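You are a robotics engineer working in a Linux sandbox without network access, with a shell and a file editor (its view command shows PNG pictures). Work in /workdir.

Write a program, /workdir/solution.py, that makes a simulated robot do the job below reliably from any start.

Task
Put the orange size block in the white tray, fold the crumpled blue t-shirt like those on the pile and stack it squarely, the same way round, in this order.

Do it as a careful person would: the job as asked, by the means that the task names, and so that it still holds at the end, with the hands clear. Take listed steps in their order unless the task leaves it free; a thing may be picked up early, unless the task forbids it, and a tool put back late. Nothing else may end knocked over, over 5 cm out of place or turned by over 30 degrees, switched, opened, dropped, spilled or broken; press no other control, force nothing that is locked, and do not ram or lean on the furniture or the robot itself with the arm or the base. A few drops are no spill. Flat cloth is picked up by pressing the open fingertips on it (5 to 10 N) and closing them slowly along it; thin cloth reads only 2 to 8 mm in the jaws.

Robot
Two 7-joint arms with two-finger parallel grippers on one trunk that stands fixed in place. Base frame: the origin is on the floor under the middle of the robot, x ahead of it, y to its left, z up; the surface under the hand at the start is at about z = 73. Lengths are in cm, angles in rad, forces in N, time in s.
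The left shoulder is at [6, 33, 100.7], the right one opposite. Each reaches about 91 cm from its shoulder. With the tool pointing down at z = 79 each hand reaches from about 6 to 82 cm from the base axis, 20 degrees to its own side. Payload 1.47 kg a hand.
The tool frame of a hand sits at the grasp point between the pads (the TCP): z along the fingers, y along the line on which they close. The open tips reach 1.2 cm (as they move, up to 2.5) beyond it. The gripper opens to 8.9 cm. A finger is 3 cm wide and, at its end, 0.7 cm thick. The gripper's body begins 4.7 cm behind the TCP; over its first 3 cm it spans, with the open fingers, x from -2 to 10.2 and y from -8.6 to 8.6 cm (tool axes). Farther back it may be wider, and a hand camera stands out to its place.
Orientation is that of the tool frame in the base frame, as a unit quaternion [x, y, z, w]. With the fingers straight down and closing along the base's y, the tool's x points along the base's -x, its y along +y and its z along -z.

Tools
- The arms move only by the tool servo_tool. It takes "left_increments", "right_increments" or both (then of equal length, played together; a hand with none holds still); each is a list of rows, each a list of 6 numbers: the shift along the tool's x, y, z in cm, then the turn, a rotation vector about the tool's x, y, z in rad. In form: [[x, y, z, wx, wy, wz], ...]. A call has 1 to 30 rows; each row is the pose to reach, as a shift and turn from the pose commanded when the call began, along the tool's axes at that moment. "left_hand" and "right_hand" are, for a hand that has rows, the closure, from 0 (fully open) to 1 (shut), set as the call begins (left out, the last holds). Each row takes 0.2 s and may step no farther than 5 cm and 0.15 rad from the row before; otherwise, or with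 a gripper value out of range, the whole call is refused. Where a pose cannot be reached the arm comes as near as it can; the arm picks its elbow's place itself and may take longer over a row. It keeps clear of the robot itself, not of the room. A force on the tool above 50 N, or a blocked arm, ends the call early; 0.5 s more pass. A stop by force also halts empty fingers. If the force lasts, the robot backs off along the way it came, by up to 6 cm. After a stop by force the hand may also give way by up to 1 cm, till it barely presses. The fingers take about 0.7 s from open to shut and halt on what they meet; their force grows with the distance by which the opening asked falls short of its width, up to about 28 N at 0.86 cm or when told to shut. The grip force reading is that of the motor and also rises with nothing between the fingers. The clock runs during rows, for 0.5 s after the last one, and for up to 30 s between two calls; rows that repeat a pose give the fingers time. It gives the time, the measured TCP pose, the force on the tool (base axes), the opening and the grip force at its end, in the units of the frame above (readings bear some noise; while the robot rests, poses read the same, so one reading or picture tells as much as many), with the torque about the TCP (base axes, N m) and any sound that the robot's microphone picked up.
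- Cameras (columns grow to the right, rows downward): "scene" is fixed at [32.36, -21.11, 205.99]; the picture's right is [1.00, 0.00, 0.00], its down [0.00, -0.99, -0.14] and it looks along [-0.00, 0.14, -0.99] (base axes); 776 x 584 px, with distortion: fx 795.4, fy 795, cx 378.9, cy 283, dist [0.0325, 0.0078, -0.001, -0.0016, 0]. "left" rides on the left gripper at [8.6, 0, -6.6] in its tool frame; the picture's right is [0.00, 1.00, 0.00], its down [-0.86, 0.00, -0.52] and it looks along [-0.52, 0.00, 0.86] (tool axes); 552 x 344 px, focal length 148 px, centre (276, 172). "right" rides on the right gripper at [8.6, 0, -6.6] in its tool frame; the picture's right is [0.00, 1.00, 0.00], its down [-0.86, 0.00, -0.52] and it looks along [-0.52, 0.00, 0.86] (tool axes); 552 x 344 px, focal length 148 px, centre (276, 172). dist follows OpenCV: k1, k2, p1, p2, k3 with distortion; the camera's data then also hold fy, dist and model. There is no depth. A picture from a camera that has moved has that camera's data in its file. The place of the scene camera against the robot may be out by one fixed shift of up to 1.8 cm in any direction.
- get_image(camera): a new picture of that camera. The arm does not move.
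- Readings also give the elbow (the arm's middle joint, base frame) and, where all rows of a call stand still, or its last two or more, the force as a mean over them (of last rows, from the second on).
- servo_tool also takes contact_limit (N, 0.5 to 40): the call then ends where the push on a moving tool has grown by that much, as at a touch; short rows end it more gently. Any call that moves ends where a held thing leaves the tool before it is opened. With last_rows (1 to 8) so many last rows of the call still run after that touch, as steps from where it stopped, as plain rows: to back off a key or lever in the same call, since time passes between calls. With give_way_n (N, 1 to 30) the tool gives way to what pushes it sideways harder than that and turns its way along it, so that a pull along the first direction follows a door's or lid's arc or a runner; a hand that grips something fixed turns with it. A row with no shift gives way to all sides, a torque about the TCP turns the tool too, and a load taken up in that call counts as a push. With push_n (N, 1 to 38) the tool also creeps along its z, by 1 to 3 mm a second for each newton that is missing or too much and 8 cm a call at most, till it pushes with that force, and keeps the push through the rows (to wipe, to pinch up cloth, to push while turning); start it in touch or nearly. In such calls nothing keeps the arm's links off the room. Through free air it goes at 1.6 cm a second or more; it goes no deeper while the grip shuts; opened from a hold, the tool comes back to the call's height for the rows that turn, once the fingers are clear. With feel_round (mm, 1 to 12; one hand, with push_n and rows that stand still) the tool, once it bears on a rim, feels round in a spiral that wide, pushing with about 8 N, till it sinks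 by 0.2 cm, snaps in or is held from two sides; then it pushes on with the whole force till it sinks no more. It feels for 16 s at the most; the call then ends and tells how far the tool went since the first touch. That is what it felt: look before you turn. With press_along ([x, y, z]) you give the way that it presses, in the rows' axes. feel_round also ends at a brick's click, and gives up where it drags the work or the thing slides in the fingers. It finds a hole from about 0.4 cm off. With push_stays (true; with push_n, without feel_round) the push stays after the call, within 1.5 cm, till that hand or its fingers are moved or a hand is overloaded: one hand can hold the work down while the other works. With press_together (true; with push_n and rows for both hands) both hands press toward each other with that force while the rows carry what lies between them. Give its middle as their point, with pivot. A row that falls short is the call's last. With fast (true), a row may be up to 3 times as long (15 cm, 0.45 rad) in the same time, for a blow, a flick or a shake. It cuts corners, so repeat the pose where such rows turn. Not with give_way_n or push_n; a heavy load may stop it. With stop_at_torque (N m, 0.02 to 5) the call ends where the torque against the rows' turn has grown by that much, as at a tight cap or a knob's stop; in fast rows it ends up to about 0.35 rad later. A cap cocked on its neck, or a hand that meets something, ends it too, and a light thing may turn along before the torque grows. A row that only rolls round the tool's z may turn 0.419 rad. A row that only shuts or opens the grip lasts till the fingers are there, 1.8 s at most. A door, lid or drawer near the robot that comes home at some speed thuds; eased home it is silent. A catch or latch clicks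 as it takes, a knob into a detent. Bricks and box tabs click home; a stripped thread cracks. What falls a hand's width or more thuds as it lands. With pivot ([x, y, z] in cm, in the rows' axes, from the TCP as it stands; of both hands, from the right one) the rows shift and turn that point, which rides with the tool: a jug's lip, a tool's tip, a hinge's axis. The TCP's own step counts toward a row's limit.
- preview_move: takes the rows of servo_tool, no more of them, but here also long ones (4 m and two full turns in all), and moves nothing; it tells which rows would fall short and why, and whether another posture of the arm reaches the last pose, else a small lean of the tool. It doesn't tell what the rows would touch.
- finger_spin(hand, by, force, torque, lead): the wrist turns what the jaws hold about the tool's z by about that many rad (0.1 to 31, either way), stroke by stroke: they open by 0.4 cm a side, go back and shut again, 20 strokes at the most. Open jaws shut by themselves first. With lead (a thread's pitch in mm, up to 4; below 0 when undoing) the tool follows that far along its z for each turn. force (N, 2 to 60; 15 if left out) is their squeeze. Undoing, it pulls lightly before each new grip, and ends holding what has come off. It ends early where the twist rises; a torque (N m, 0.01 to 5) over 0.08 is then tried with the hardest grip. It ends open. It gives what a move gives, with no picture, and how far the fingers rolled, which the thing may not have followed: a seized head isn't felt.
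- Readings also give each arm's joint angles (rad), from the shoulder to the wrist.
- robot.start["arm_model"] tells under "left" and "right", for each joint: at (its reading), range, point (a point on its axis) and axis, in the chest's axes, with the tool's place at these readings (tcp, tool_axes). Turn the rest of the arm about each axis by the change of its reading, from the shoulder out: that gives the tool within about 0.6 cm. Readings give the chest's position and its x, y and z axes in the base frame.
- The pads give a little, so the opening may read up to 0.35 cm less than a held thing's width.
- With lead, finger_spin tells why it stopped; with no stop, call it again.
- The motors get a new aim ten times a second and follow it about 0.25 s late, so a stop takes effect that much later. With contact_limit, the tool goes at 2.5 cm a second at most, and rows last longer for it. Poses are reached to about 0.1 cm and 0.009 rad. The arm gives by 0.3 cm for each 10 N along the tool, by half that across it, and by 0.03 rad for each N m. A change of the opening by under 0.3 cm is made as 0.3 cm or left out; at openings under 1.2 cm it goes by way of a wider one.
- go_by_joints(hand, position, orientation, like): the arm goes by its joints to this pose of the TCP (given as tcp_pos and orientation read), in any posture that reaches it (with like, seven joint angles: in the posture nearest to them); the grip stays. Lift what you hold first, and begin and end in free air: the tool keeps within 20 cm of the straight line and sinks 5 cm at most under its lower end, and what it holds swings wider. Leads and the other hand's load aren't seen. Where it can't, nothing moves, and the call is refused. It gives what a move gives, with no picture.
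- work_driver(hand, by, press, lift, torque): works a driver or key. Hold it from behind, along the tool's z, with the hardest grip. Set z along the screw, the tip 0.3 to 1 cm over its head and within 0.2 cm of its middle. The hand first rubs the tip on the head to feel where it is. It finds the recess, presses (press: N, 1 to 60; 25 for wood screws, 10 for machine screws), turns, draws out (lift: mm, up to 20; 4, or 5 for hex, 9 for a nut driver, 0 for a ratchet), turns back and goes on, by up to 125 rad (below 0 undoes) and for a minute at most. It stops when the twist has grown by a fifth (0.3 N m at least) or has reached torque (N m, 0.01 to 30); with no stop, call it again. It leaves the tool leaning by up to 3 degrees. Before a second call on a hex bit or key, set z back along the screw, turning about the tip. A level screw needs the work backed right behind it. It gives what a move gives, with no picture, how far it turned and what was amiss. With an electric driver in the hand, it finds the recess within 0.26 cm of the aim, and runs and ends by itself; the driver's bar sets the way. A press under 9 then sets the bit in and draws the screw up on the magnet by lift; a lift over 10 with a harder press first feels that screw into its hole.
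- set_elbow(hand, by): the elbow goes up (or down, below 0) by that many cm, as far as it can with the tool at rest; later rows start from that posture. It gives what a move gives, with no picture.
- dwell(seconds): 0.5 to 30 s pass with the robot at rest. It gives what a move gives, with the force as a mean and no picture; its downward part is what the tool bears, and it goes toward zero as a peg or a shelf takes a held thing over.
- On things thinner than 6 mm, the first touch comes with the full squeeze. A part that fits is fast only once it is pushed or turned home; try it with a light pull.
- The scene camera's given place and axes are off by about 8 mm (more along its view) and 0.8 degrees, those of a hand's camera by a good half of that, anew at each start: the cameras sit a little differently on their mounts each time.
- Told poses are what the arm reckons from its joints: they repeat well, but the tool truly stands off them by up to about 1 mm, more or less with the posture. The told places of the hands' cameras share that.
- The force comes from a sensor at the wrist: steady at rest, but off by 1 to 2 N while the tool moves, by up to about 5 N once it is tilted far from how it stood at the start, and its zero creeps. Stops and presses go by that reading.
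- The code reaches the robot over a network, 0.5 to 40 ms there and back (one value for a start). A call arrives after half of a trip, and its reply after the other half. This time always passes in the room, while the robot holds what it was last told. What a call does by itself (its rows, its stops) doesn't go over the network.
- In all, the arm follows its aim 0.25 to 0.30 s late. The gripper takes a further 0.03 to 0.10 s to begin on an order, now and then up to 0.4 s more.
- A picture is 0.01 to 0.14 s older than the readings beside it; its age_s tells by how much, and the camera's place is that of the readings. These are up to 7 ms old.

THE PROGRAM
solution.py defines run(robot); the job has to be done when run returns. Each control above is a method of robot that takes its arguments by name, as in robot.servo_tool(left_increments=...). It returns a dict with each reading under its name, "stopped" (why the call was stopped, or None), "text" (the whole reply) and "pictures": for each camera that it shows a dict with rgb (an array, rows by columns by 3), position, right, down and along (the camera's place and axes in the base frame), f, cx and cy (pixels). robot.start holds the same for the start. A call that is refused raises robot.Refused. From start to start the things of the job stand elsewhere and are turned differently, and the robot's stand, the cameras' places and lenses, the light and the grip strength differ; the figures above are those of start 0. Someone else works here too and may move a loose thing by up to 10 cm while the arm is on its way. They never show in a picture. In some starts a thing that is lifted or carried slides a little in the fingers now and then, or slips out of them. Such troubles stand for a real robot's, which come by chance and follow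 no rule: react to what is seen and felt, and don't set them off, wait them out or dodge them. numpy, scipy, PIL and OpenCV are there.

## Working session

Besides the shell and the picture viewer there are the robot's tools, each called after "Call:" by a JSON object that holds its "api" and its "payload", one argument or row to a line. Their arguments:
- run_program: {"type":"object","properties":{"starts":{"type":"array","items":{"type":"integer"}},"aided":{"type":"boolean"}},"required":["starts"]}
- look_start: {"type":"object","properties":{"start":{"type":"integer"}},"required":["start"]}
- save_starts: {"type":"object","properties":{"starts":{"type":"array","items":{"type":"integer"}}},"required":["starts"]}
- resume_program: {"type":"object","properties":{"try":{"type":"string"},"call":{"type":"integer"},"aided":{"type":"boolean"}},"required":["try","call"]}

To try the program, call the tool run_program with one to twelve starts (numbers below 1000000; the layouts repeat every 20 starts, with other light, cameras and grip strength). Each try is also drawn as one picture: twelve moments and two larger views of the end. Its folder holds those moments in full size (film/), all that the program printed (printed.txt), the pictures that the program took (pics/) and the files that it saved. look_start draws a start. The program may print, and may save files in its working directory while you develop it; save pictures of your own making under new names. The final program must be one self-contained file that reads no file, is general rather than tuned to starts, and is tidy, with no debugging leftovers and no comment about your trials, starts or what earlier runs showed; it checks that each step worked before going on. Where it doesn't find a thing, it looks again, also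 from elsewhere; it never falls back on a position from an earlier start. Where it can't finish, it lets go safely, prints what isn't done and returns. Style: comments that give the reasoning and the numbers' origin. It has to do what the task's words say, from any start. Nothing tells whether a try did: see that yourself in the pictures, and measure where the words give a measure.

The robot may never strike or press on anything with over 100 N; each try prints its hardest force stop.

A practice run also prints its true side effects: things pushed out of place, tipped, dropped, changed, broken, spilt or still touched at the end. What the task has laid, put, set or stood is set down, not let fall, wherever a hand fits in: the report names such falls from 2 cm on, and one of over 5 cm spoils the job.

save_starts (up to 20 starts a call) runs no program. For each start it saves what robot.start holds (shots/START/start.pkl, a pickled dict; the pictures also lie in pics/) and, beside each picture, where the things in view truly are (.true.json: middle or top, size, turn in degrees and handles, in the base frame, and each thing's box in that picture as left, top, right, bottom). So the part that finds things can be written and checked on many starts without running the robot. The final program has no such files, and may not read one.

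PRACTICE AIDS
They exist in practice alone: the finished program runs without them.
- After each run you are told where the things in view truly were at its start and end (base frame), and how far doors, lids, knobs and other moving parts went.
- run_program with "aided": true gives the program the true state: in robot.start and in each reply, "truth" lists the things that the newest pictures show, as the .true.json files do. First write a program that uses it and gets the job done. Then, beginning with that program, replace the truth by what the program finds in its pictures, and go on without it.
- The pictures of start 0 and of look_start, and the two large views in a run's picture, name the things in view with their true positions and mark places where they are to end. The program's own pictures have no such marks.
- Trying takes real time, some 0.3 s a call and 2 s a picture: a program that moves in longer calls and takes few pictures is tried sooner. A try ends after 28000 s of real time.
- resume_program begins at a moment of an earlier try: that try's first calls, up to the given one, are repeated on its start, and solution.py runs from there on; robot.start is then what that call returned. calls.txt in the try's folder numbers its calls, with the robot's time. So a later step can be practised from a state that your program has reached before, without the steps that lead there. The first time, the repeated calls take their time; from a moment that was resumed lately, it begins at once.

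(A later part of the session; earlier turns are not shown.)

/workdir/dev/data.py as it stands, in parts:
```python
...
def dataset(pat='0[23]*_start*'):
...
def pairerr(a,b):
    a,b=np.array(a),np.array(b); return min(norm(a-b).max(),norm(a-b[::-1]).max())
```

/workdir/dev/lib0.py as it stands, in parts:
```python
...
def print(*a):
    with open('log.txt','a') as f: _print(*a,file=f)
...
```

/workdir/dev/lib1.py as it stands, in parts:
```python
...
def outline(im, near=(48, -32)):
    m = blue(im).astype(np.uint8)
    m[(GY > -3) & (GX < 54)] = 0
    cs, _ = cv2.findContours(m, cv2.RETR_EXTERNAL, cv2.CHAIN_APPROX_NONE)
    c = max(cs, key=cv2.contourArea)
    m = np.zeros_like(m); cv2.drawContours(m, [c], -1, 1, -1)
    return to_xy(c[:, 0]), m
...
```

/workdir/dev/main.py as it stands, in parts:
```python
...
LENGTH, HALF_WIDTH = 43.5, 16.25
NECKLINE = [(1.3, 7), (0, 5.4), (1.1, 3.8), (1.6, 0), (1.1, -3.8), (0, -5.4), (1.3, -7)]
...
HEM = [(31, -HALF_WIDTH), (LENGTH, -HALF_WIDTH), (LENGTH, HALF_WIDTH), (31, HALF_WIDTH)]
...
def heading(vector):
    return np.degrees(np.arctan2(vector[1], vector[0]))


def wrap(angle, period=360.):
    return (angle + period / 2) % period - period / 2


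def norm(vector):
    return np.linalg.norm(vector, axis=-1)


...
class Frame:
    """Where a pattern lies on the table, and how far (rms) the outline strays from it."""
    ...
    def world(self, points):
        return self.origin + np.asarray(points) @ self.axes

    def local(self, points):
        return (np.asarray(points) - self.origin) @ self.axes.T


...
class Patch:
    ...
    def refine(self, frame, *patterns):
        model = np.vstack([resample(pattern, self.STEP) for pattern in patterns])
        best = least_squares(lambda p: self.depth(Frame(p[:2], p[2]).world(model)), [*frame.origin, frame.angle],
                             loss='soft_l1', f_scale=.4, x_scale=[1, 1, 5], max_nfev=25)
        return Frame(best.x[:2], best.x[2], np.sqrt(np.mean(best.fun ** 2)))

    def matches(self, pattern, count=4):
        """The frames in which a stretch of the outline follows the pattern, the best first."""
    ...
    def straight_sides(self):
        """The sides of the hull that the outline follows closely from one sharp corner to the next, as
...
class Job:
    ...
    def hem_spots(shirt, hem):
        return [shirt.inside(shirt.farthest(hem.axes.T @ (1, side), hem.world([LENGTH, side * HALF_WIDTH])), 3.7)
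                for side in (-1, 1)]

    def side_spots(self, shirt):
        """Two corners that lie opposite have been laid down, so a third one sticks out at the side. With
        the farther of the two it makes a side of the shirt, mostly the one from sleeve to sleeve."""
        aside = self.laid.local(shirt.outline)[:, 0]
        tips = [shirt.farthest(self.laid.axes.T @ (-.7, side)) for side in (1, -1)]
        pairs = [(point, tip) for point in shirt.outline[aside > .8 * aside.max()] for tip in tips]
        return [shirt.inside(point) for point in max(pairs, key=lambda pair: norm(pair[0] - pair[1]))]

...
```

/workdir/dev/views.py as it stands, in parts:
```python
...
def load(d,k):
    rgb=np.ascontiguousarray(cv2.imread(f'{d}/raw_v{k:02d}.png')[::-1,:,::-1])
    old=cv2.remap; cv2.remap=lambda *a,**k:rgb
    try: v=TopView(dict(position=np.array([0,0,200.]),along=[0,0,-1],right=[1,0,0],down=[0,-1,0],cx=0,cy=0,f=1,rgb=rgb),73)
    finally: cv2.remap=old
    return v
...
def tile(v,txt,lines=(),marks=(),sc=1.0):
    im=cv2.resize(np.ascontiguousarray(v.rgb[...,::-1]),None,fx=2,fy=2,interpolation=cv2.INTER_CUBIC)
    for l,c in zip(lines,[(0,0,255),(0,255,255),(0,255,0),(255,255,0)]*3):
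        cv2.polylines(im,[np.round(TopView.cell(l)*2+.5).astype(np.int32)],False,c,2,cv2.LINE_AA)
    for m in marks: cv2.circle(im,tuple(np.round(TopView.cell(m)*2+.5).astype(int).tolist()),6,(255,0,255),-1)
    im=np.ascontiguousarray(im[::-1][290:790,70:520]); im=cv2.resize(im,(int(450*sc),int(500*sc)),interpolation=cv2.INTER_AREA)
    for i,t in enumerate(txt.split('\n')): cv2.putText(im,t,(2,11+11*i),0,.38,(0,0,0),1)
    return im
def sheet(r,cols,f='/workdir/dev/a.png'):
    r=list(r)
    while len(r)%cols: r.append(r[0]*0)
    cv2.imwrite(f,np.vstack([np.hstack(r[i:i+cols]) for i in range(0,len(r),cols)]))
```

```bash
cd /workdir; cat > /tmp/n.py <<'EOF'
exec(open('/workdir/dev/data.py').read())
D=[x for x in dataset() if x['prev'] in('stretch','lay_from_hem')]
class R: start={}; Refused=Exception
j=Job(R)
N9=[(2.4,9),*NECKLINE,(2.4,-9)]
def shoulders(p,f):
    o=[]
    for side in (1,-1):
        i=np.argmin(norm(p.outline-f.world([0,5.4*side])))
        line=p.outline[(i-side*np.arange(12,50))%len(p.outline)]
        o.append(line[np.argmax(f.local(line)@(0,side))])
    return o
rows=[]
for x in D:
    p=x['p']; j.laid=x['laid']
    f=p.matches(N9,6)[0]; x['neck']=f if f.misfit<.36 else None
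    beyond=j.laid.local(p.outline)[:,0].max()
    e=p.refine(Frame(j.laid.world([beyond-LENGTH,0]),j.laid.angle),HEM)
    m=p.matches(HEM)[0]
    hs=None
    for a,b in p.straight_sides():
        ang=heading(b-a)-90
        if 21<norm(b-a)<34 and abs(wrap(ang-j.laid.angle))<155: hs=(a,b,ang); break
    x.update(e=e,m=m,hs=hs,ee=pairerr(j.hem_spots(p,e),x['H']),me=pairerr(j.hem_spots(p,m),x['H']),he=pairerr(hs[:2],x['H']) if hs else None,
       se=pairerr(j.side_spots(p),x['S']),ne=pairerr(shoulders(p,f),x['S']) if x['neck'] else None)
S=[x for x in D if x['prev']=='stretch']
print('stretch',len(S),'neck seen',sum(bool(x['neck']) for x in S))
print('NECK SEEN: id area span | neckerr sideerr | exp misfit, err')
for x in S:
    if x['neck']: print(f"{x['id']:12} {x['p'].area:5.0f} {x['laid'].span:3.0f} rel{wrap(x['neck'].angle-x['laid'].angle):5.0f} | {x['ne']:5.1f} {x['se']:5.1f} | {x['e'].misfit:.2f} {x['ee']:5.1f}")
print('NO NECK: id area span | sideerr | exp misfit, angle, err | best misfit err | hull err')
for x in sorted([x for x in S if not x['neck']],key=lambda x:x['e'].misfit):
    if x['e'].misfit>.5 or x['ee']>6: print(f"{x['id']:12} {x['p'].area:5.0f} {x['laid'].span:3.0f} | {x['se']:5.1f} | {x['e'].misfit:.2f} {wrap(x['e'].angle-x['laid'].angle):4.0f} {x['ee']:5.1f} | {x['m'].misfit:.2f} {x['me']:5.1f} |", '' if x['he'] is None else f"{x['he']:.1f} rel{wrap(x['hs'][2]-x['laid'].angle):.0f}")
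EOF
time python3 /tmp/n.py
```

```text
stretch 193 neck seen 43
NECK SEEN: id area span | neckerr sideerr | exp misfit, err
020/1:9        882  45 rel  136 |   2.0   1.7 | 1.93  27.7
020/12:3       936  45 rel -140 |   1.1   1.6 | 1.71  31.7
020/3:3        973  45 rel -134 |   3.4   1.9 | 1.78  33.0
020/3:4       1176  45 rel   -7 |   3.8  30.6 | 0.28   3.0
020/3:11       790  40 rel -123 |   5.2   5.4 | 1.72  33.0
020/3:12      1184  39 rel   -6 |   4.3  27.8 | 0.32   3.2
020/4:9        952  44 rel  129 |   1.6   1.8 | 1.81  33.9
020/5:4        886  42 rel  141 |   1.2   1.8 | 1.78  28.3
020/5:12       817  44 rel -144 |   1.1   1.9 | 1.74  23.8
020/6:4        766  41 rel  110 |  11.1  32.0 | 1.52  19.9
020/6:5        631  36 rel -105 |  10.1  30.5 | 2.37  30.6
020/7:4        741  41 rel  134 |   9.3  30.3 | 1.54  10.4
020/9:3        978  41 rel -134 |   2.0  32.5 | 1.50  32.3
020/9:5        876  46 rel  130 |   6.5   5.0 | 1.69  31.8
033/1:4        793  37 rel  140 |   1.7   2.1 | 1.73  25.3
033/10:5       970  39 rel  135 |   1.1   2.3 | 1.70  32.2
033/10:17      858  43 rel -136 |   1.4   2.6 | 1.65  31.1
033/10:25     1087  36 rel  -90 |   9.4  33.7 | 2.46  32.0
033/13:3       878  46 rel -141 |   1.0   1.3 | 1.62  29.9
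033/14:4       886  40 rel  139 |   2.0   2.4 | 1.74  29.0
033/14:11      840  41 rel -138 |   2.6   2.2 | 1.42  30.2
033/2:4        729  35 rel  125 |   0.7   3.2 | 1.61  31.7
033/2:23       452  42 rel -117 |  29.0  20.2 | 1.55  32.6
033/3:3        931  45 rel -133 |   3.0   2.1 | 1.76  31.0
033/4:7        976  45 rel  138 |   1.8   1.6 | 1.78  31.9
033/4:21      1322  39 rel   -6 |   2.3  30.2 | 0.30   1.7
033/5:11       764  41 rel -131 |   4.3   3.6 | 1.61  30.5
033/5:17      1047  37 rel   -3 |   6.6  31.0 | 0.90   2.5
033/6:5        907  40 rel  130 |   1.3   1.7 | 1.81  27.6
033/7:4        855  38 rel  138 |   1.1   2.3 | 1.76  26.0
035/11:4      1002  41 rel  132 |   3.1   1.8 | 1.91  31.4
035/16:3       895  47 rel -139 |   1.0   1.4 | 1.64  33.3
035/16:17      851  47 rel  133 |   1.7   2.0 | 1.67  32.2
035/18:13      906  47 rel -147 |   1.3   2.1 | 1.64  30.2
035/18:15     1307  28 rel -177 |   2.3  32.0 | 1.53  36.9
035/19:13      852  39 rel  136 |   4.6   4.6 | 1.68  28.1
035/23:3      1054  43 rel -134 |   2.7   1.7 | 1.81  33.6
035/25:12      815  45 rel -147 |   1.1   1.5 | 1.69  19.2
035/25:14      923  47 rel  142 |   1.4   1.8 | 1.75  32.7
035/29:3       817  42 rel -134 |   2.3   2.0 | 1.60  31.6
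035/29:9      1045  39 rel    3 |   2.2  28.6 | 0.42   3.8
035/30:4       969  36 rel  134 |   1.7   1.7 | 1.69  29.9
035/34:4       787  42 rel  135 |   0.6   1.9 | 1.54  30.0
NO NECK: id area span | sideerr | exp misfit, angle, err | best misfit err | hull err
033/4:19       961  39 |  28.7 | 0.53   -8   1.7 | 0.53   1.7 | 2.5 rel-11
033/0:4        960  40 |  23.8 | 0.54  -13   1.4 | 0.54   1.4 | 1.6 rel-13
033/14:18      960  42 |  28.0 | 0.54   -4   3.3 | 0.54   3.3 | 1.3 rel-5
033/6:6       1062  44 |  33.8 | 0.55    1   2.7 | 0.55   2.7 | 0.8 rel2
020/1:10      1047  44 |  33.0 | 0.55    5   1.4 | 0.55   1.4 | 2.0 rel5
020/0:7       1200  36 |  29.0 | 0.55    1   1.7 | 0.55   1.7 | 1.0 rel0
033/1:5       1003  41 |  24.5 | 0.56    7   2.4 | 0.56   2.4 | 1.3 rel7
033/8:7       1143  36 |  26.4 | 0.56    5   1.9 | 0.56   1.9 | 1.5 rel6
020/7:8       1050  46 |  30.4 | 0.57   -1   2.0 | 0.57   2.0 | 0.7 rel-1
035/30:5      1050  43 |  31.2 | 0.58   -2   2.1 | 0.58   2.1 | 1.7 rel-1
035/17:14     1024  44 |  30.9 | 0.58   -1   3.2 | 0.58   3.2 | 1.3 rel-1
033/7:5       1054  42 |  33.0 | 0.60    2   2.8 | 0.60   2.8 | 1.7 rel2
033/14:12      965  41 |  29.4 | 0.60    1   3.5 | 0.60   3.5 | 1.5 rel1
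035/22:10     1018  32 |  34.1 | 0.61   -4   1.7 | 0.59  31.6 | 1.2 rel-3
020/10:7      1250  35 |  27.0 | 0.66   -1   3.8 | 0.66   3.8 | 1.8 rel-3
035/34:9       954  39 |  28.8 | 0.66    9   3.1 | 0.66   3.1 | 1.4 rel9
035/15:5       862  40 |  31.1 | 0.66    9   2.5 | 0.66   2.5 | 1.2 rel10
035/34:14     1200  35 |  30.6 | 0.67    0   3.5 | 0.67   3.5 | 1.5 rel-0
020/5:5       1012  44 |  32.0 | 0.69    2   2.2 | 0.69   2.2 | 0.9 rel3
035/22:7      1040  33 |  24.9 | 0.70   -1   3.3 | 0.70   3.3 | 1.3 rel-2
035/34:11      996  36 |  25.7 | 0.70   -7   3.5 | 0.70   3.5 | 1.5 rel-7
035/18:4       762  40 |  19.7 | 0.72  -11   1.7 | 0.72   1.7 | 
035/15:19      568  37 |  11.7 | 0.76   20  30.1 | 0.76  30.1 | 
033/10:6      1041  42 |  34.0 | 0.79    2   1.9 | 0.73  30.7 | 1.5 rel4
020/10:5      1144  41 |  28.0 | 0.84    3   3.1 | 0.84   3.1 | 1.6 rel3
035/34:5       957  42 |  31.2 | 0.88    0   2.8 | 0.88   2.8 | 1.6 rel-1
033/14:5       965  42 |  27.4 | 0.97   -0   3.1 | 0.88  29.2 | 1.1 rel-1
035/22:4       585  41 |   7.7 | 1.01  -27  29.5 | 1.02  29.5 | 
033/10:15      590  42 |  11.1 | 1.02   31  28.9 | 1.02  28.9 | 1.9 rel-51
035/11:14      456  40 |  13.9 | 1.02  -29  35.0 | 1.02  35.0 | 
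035/17:7       622  40 |   7.9 | 1.04   37  31.7 | 1.04  31.7 | 7.2 rel-53
033/5:12       943  39 |  31.9 | 1.04   14   2.4 | 0.81  31.2 | 2.8 rel14
033/2:5        957  36 |  31.7 | 1.08   -3   1.9 | 0.90  28.8 | 2.4 rel-4
020/5:10       455  42 |   3.2 | 1.10  -22  17.5 | 1.10  17.5 | 
035/19:8       589  38 |  34.0 | 1.16   34  19.7 | 1.16  19.7 | 
035/18:11      955  35 |   1.4 | 1.16  -41  29.6 | 1.15  29.6 | 
033/10:21      583  31 |  23.4 | 1.21   38  35.1 | 1.06  34.4 | 
033/5:26       660  40 |  18.4 | 1.22   26  28.6 | 1.22  28.6 | 
033/10:22      763  40 |  15.8 | 1.23   16  32.9 | 1.21  32.9 | 2.0 rel-69
033/2:21       711  43 |  13.7 | 1.23  -21  29.7 | 1.23  29.7 | 6.8 rel58
035/19:7       844  43 |  32.1 | 1.25  -38  33.2 | 1.04  10.2 | 
035/18:5       608  42 |   1.4 | 1.25   42  30.0 | 1.25  30.0 | 
033/8:4        784  41 |   4.8 | 1.26  -33  31.5 | 1.21   9.8 | 
020/10:4       907  42 |   2.6 | 1.30  -18  29.2 | 1.29  29.2 | 
035/25:4       626  40 |  31.3 | 1.30  -37  28.3 | 1.30  28.3 | 9.7 rel48
035/16:16      660  43 |   5.4 | 1.31  -31  32.7 | 1.31  32.7 | 2.7 rel57
035/19:10      776  41 |  31.7 | 1.31  -46  33.6 | 1.24   7.5 | 8.5 rel51
033/4:4        700  38 |  36.1 | 1.31    4  22.9 | 1.31  22.9 | 
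035/19:5       471  40 |  32.2 | 1.33   14  18.0 | 1.27  23.4 | 
033/2:16       981  35 |  30.2 | 1.33   -8  34.1 | 0.93   6.1 | 7.0 rel87
033/3:17       540  43 |   1.6 | 1.33   23  26.3 | 1.33  26.3 | 
033/5:5        816  36 |  29.7 | 1.36  -16   2.1 | 1.06  30.6 | 1.9 rel-14
035/15:4       701  40 |   1.4 | 1.38   12  29.5 | 1.00  30.2 | 
033/5:24       419  42 |  21.2 | 1.40  -13  30.9 | 1.33  31.5 | 
035/18:10      586  44 |  22.2 | 1.41   39  33.2 | 1.29   1.6 | 
033/3:9        485  39 |   4.7 | 1.42  -25  28.4 | 1.13  27.6 | 
020/0:5        814  33 |  27.2 | 1.43    2   1.5 | 1.43   1.5 | 0.6 rel-3
035/19:4       828  43 |  30.2 | 1.44  -31  30.1 | 1.19   6.4 | 7.6 rel56
033/8:5        926  35 |  26.4 | 1.45   -0   2.2 | 0.85  27.5 | 0.9 rel2
033/10:4       588  38 |  34.4 | 1.48   16  22.4 | 1.32  19.5 | 
035/18:17      503  38 |  22.7 | 1.51  -33  26.1 | 1.49  28.9 | 
020/6:6        558  39 |  31.7 | 1.53  -44  22.6 | 1.22  33.1 | 
020/4:3        534  39 |  12.9 | 1.55  -21  29.1 | 1.56  29.1 | 
033/5:9        979  30 |   3.5 | 1.56  -42  22.2 | 1.29  28.8 | 4.9 rel-99
033/2:22       726  38 |  26.6 | 1.57  -22  29.4 | 1.19  35.3 | 
033/14:17      818  46 |   1.9 | 1.58  -25  31.9 | 1.41  29.7 | 
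035/25:6       816  33 |  30.0 | 1.59    6  31.1 | 1.59  31.1 | 7.7 rel82
020/7:5        959  36 |  32.7 | 1.59  -10  29.3 | 1.22  34.0 | 3.7 rel-84
035/22:5       751  34 |  29.4 | 1.59  -19   2.6 | 1.32  29.6 | 1.3 rel-15
035/25:8       878  30 |  26.2 | 1.60   -1  31.6 | 1.60  31.6 | 
033/2:15       668  40 |  25.3 | 1.60  -26  32.2 | 1.57  32.2 | 6.3 rel57
033/2:18       900  32 |  25.6 | 1.61   -7  33.5 | 1.49   5.0 | 5.9 rel90
035/17:9       867  31 |  27.0 | 1.61    2  33.7 | 1.61  33.7 | 4.9 rel89
033/3:26       554  40 |  20.0 | 1.62  -24  34.3 | 1.62  34.3 | 
033/4:18       801  43 |   4.9 | 1.63  -30  33.3 | 1.41   1.4 | 
033/5:22       814  43 |  15.3 | 1.63  -12  28.9 | 1.63  28.9 | 
020/6:9        985  36 |   1.6 | 1.63   31  29.5 | 1.44  21.4 | 
020/8:4        921  43 |   1.9 | 1.64  -19  30.9 | 1.39  11.1 | 
033/5:23       627  40 |  20.9 | 1.64  -19  35.2 | 1.32  36.9 | 2.1 rel81
020/9:8        985  44 |   1.1 | 1.65   17  32.1 | 1.19  12.4 | 
035/18:16      678  45 |   2.2 | 1.66  -37  30.4 | 1.66  30.4 | 
033/2:13       637  41 |  27.1 | 1.68  -29  29.6 | 1.65  31.9 | 
033/5:6        425  41 |   4.5 | 1.71  -32  29.7 | 1.68  29.7 | 1.7 rel49
033/5:27       679  35 |  27.4 | 1.72  -12  31.6 | 1.71  31.6 | 37.8 rel76
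020/6:8        546  39 |  34.0 | 1.73   13  30.1 | 1.45  30.4 | 
033/10:20      434  36 |   8.9 | 1.74   17  37.1 | 1.23  36.3 | 
035/17:4       444  38 |  28.0 | 1.74  -34  28.4 | 1.66  13.8 | 29.6 rel-36
035/17:13      908  45 |   2.4 | 1.75  -21  32.3 | 1.36  11.4 | 
020/0:3        490  30 |  23.5 | 1.77   22  20.5 | 1.25  23.8 | 28.3 rel-38
035/19:12      549  41 |  30.2 | 1.78  -13  20.9 | 1.24  27.0 | 
035/15:15      432  37 |  14.6 | 1.81  -16  26.9 | 1.16  25.9 | 
033/10:26      845  45 |   2.8 | 1.82   17  31.2 | 1.48  32.6 | 
033/5:8        527  41 |  22.9 | 1.87   39  27.5 | 1.41  26.4 | 29.4 rel42
033/3:25       558  39 |  19.6 | 1.89  -12  27.7 | 1.45  32.8 | 
033/10:24      764  42 |  10.9 | 1.96   17  31.2 | 1.35  36.3 | 
033/3:24       611  42 |  23.2 | 1.97   -4  30.4 | 1.97  30.4 | 
033/2:12       982  31 |  29.3 | 1.99   35  22.1 | 0.86  31.0 | 7.0 rel88
033/10:13      392  42 |  12.8 | 2.06  -13  27.1 | 1.60  32.4 | 
035/19:14      968  39 |  31.5 | 2.07   -1   3.5 | 0.70  31.2 | 5.1 rel-4
035/11:16      566  43 |  35.8 | 2.08  -18  30.4 | 1.77  32.9 | 42.7 rel53
035/11:18      594  37 |  20.9 | 2.09   -5  19.3 | 1.72  15.9 | 
033/10:16     1011  35 |  26.3 | 2.13    1  34.3 | 1.28  35.7 | 0.7 rel-85
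033/10:11      814  44 |  12.8 | 2.13  -18  32.6 | 1.74  31.5 | 2.7 rel57
033/10:12      525  38 |  17.2 | 2.14  -33  30.1 | 1.48  34.2 | 3.6 rel89
033/6:4        736  40 |  33.5 | 2.14   11  33.5 | 1.66  36.0 | 
020/9:4       1088  41 |  30.8 | 2.34    3  31.2 | 0.92  38.3 | 0.9 rel77
035/17:12      966  37 |  31.7 | 2.43    3  33.0 | 1.65  35.6 | 2.0 rel82
035/11:17      862  44 |  36.7 | 2.44    1  31.2 | 2.18  32.8 | 42.5 rel72
020/9:7        975  44 |  31.8 | 2.46   -3  32.0 | 2.21  32.0 | 3.1 rel74
033/4:6       1091  39 |  35.2 | 2.71   -1  32.9 | 1.59   1.5 | 3.0 rel-81
033/5:4        678  38 |   6.5 | 3.03    3  17.7 | 1.28  28.8 | 
020/0:4        655  28 |   5.7 | 3.44 -108  18.7 | 1.27  19.5 | 
035/18:7       561  44 |  24.4 | 3.59   -1  27.9 | 1.29   2.7 | 4.1 rel-44
033/5:13       644  44 |   2.0 | 3.67   -5  25.3 | 1.26  24.8 | 
033/5:16       472  37 |   4.8 | 3.92   33  30.1 | 1.25  29.9 | 
033/2:11       537  40 |  29.0 | 4.02  -22  29.1 | 1.23  28.5 | 
real	0m26.341s
user	0m36.734s
sys	0m1.289s
```

```bash
cd /workdir; python3 - <<'EOF'
exec(open('/workdir/dev/views.py').read())
r=[]
for d,k in [(22,8),(29,7),(34,12),(23,7),(22,9),(29,8),(34,13),(23,8)]:
    v=load(f'/workdir/runs/035_start{d}',k); im=tile(v,f'{d} {k}',sc=1.0); r.append(np.clip(im.astype(float)*1.4,0,255).astype(np.uint8))
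sheet(r,4)
EOF
grep -h "flat?" runs/035_start{22,29,34,23}/log.txt | cut -c1-200; grep -A9 "v07 t" runs/035_start29/log.txt | cut -c1-330
```

```text
##  t=239 call=93 real=2872 flat? 0.34 0.94 4.26 -0.48 [63.9, -30.2] -178.92 -179.92 17.96 -16.47
##  t=284 call=109 real=3378 flat? 0.22 0.61 0.12 -1.12 [68.5, -29.7] -178.11 179.44 18.89 -19.30
##  t=210 call=81 real=2373 flat? 0.17 1.11 4.69 -0.24 [64.5, -33.4] 172.52 176.66 20.49 -21.23
##  t=261 call=98 real=2945 flat? 0.17 0.39 1.21 -0.95 [67.8, -30.2] 179.61 178.75 18.32 -19.93
##  t=334 call=128 real=3808 flat? 0.21 0.81 2.91 1.68 [66.0, -30.9] 179.46 -178.61 19.34 -18.23
##  t=381 call=145 real=4446 flat? 0.20 0.66 2.44 -0.40 [66.9, -30.5] -179.91 178.62 23.17 -18.36
##  t=195 call=84 real=2216 flat? 0.16 0.38 0.83 0.39 [67.7, -32.1] 177.81 179.17 19.78 -20.94
## v07 t=186 call=73 real=2122 spread lay_from_hem hem 0.00 ends 44.8 area 583
  74 191.7 servo n=26 L [56.52, -16.55, 76.62] F=[0.2, 0.0, 1.9] g=3.45 j=[0.9, 1.1, -0.2, 1.0, 0.2, 1.0, -2.6] R [30.59, -11.96, 76.19] F=[0.0, -0.2, 0.3] g=3.45 j=[0.0, 0.0, 0.7, 2.8, -0.0, 0.4, 0.9]  
  75 192.9 servo n=3 push_n L [56.47, -16.48, 75.84] F=[-0.7, 0.8, 5.4] g=3.48 j=[0.9, 1.1, -0.2, 1.0, 0.2, 1.0, -2.6] R [30.64, -11.94, 75.82] F=[-1.1, -0.7, 7.0] g=3.48 j=[0.0, 0.0, 0.7, 2.8, -0.1, 0.4, 0.9]  
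  76 194.0 servo n=2 push_n L [56.53, -16.49, 75.85] F=[-0.2, 1.2, 6.8] g=0.29 j=[0.9, 1.1, -0.2, 1.0, 0.2, 1.0, -2.6] R [30.72, -11.94, 75.87] F=[-0.3, -1.4, 8.1] g=0.41 j=[0.0, 0.0, 0.7, 2.8, -0.0, 0.4, 0.9]  
  77 198.3 servo n=18 L [43.68, -13.22, 121.72] F=[0.1, 0.2, -0.7] g=0.23 j=[1.2, 0.3, -0.4, 1.0, 0.2, 1.5, -0.8] R [44.18, -40.14, 121.64] F=[-0.3, -0.1, 0.0] g=0.41 j=[0.3, -0.2, -0.4, 1.5, -0.1, 1.8, -1.7]  
  78 204.9 servo n=26 L [27.79, -16.85, 76.74] F=[-0.1, 0.2, 0.2] g=0.23 j=[1.5, 0.6, -0.4, 1.9, 0.3, 0.7, -0.6] R [27.71, -43.11, 76.72] F=[0.3, -0.2, 0.4] g=0.35 j=[-0.0, -0.3, -0.6, 3.0, -0.4, 0.4, -1.7]  
  79 206.1 servo n=1 L [27.79, -16.85, 76.74] F=[0.1, 0.1, 0.2] g=4.03 j=[1.5, 0.6, -0.4, 1.9, 0.3, 0.7, -0.6] R [27.71, -43.11, 76.72] F=[-0.2, -0.3, -0.1] g=3.97 j=[-0.0, -0.3, -0.6, 3.0, -0.4, 0.4, -1.7]  
  80 209.5 servo n=14 L [38.14, 28.03, 103.47] F=[-0.3, 0.3, 0.4] g=4.03 j=[1.0, -0.7, -0.6, 2.3, -0.4, 1.4, 0.4] R [52.15, -30.91, 112.92] F=[-0.7, 0.1, 0.4] g=3.97 j=[-0.0, -0.0, 0.0, 1.6, 0.0, 1.6, -0.0]  
##  t=210 call=81 real=2373 flat? 0.17 1.11 4.69 -0.24 [64.5, -33.4] 172.52 176.66 20.49 -21.23
    truth {'own_corners': [[27.8, -14.6, 73.2], [24.9, -43.6, 74.1], [53.3, -50.9, 74.1], [52.2, -12.5, 74.2]], 'neck': [63.2, -32.5, 73.2], 'lies_open': 0.8, 'top_z': 76.3}
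```

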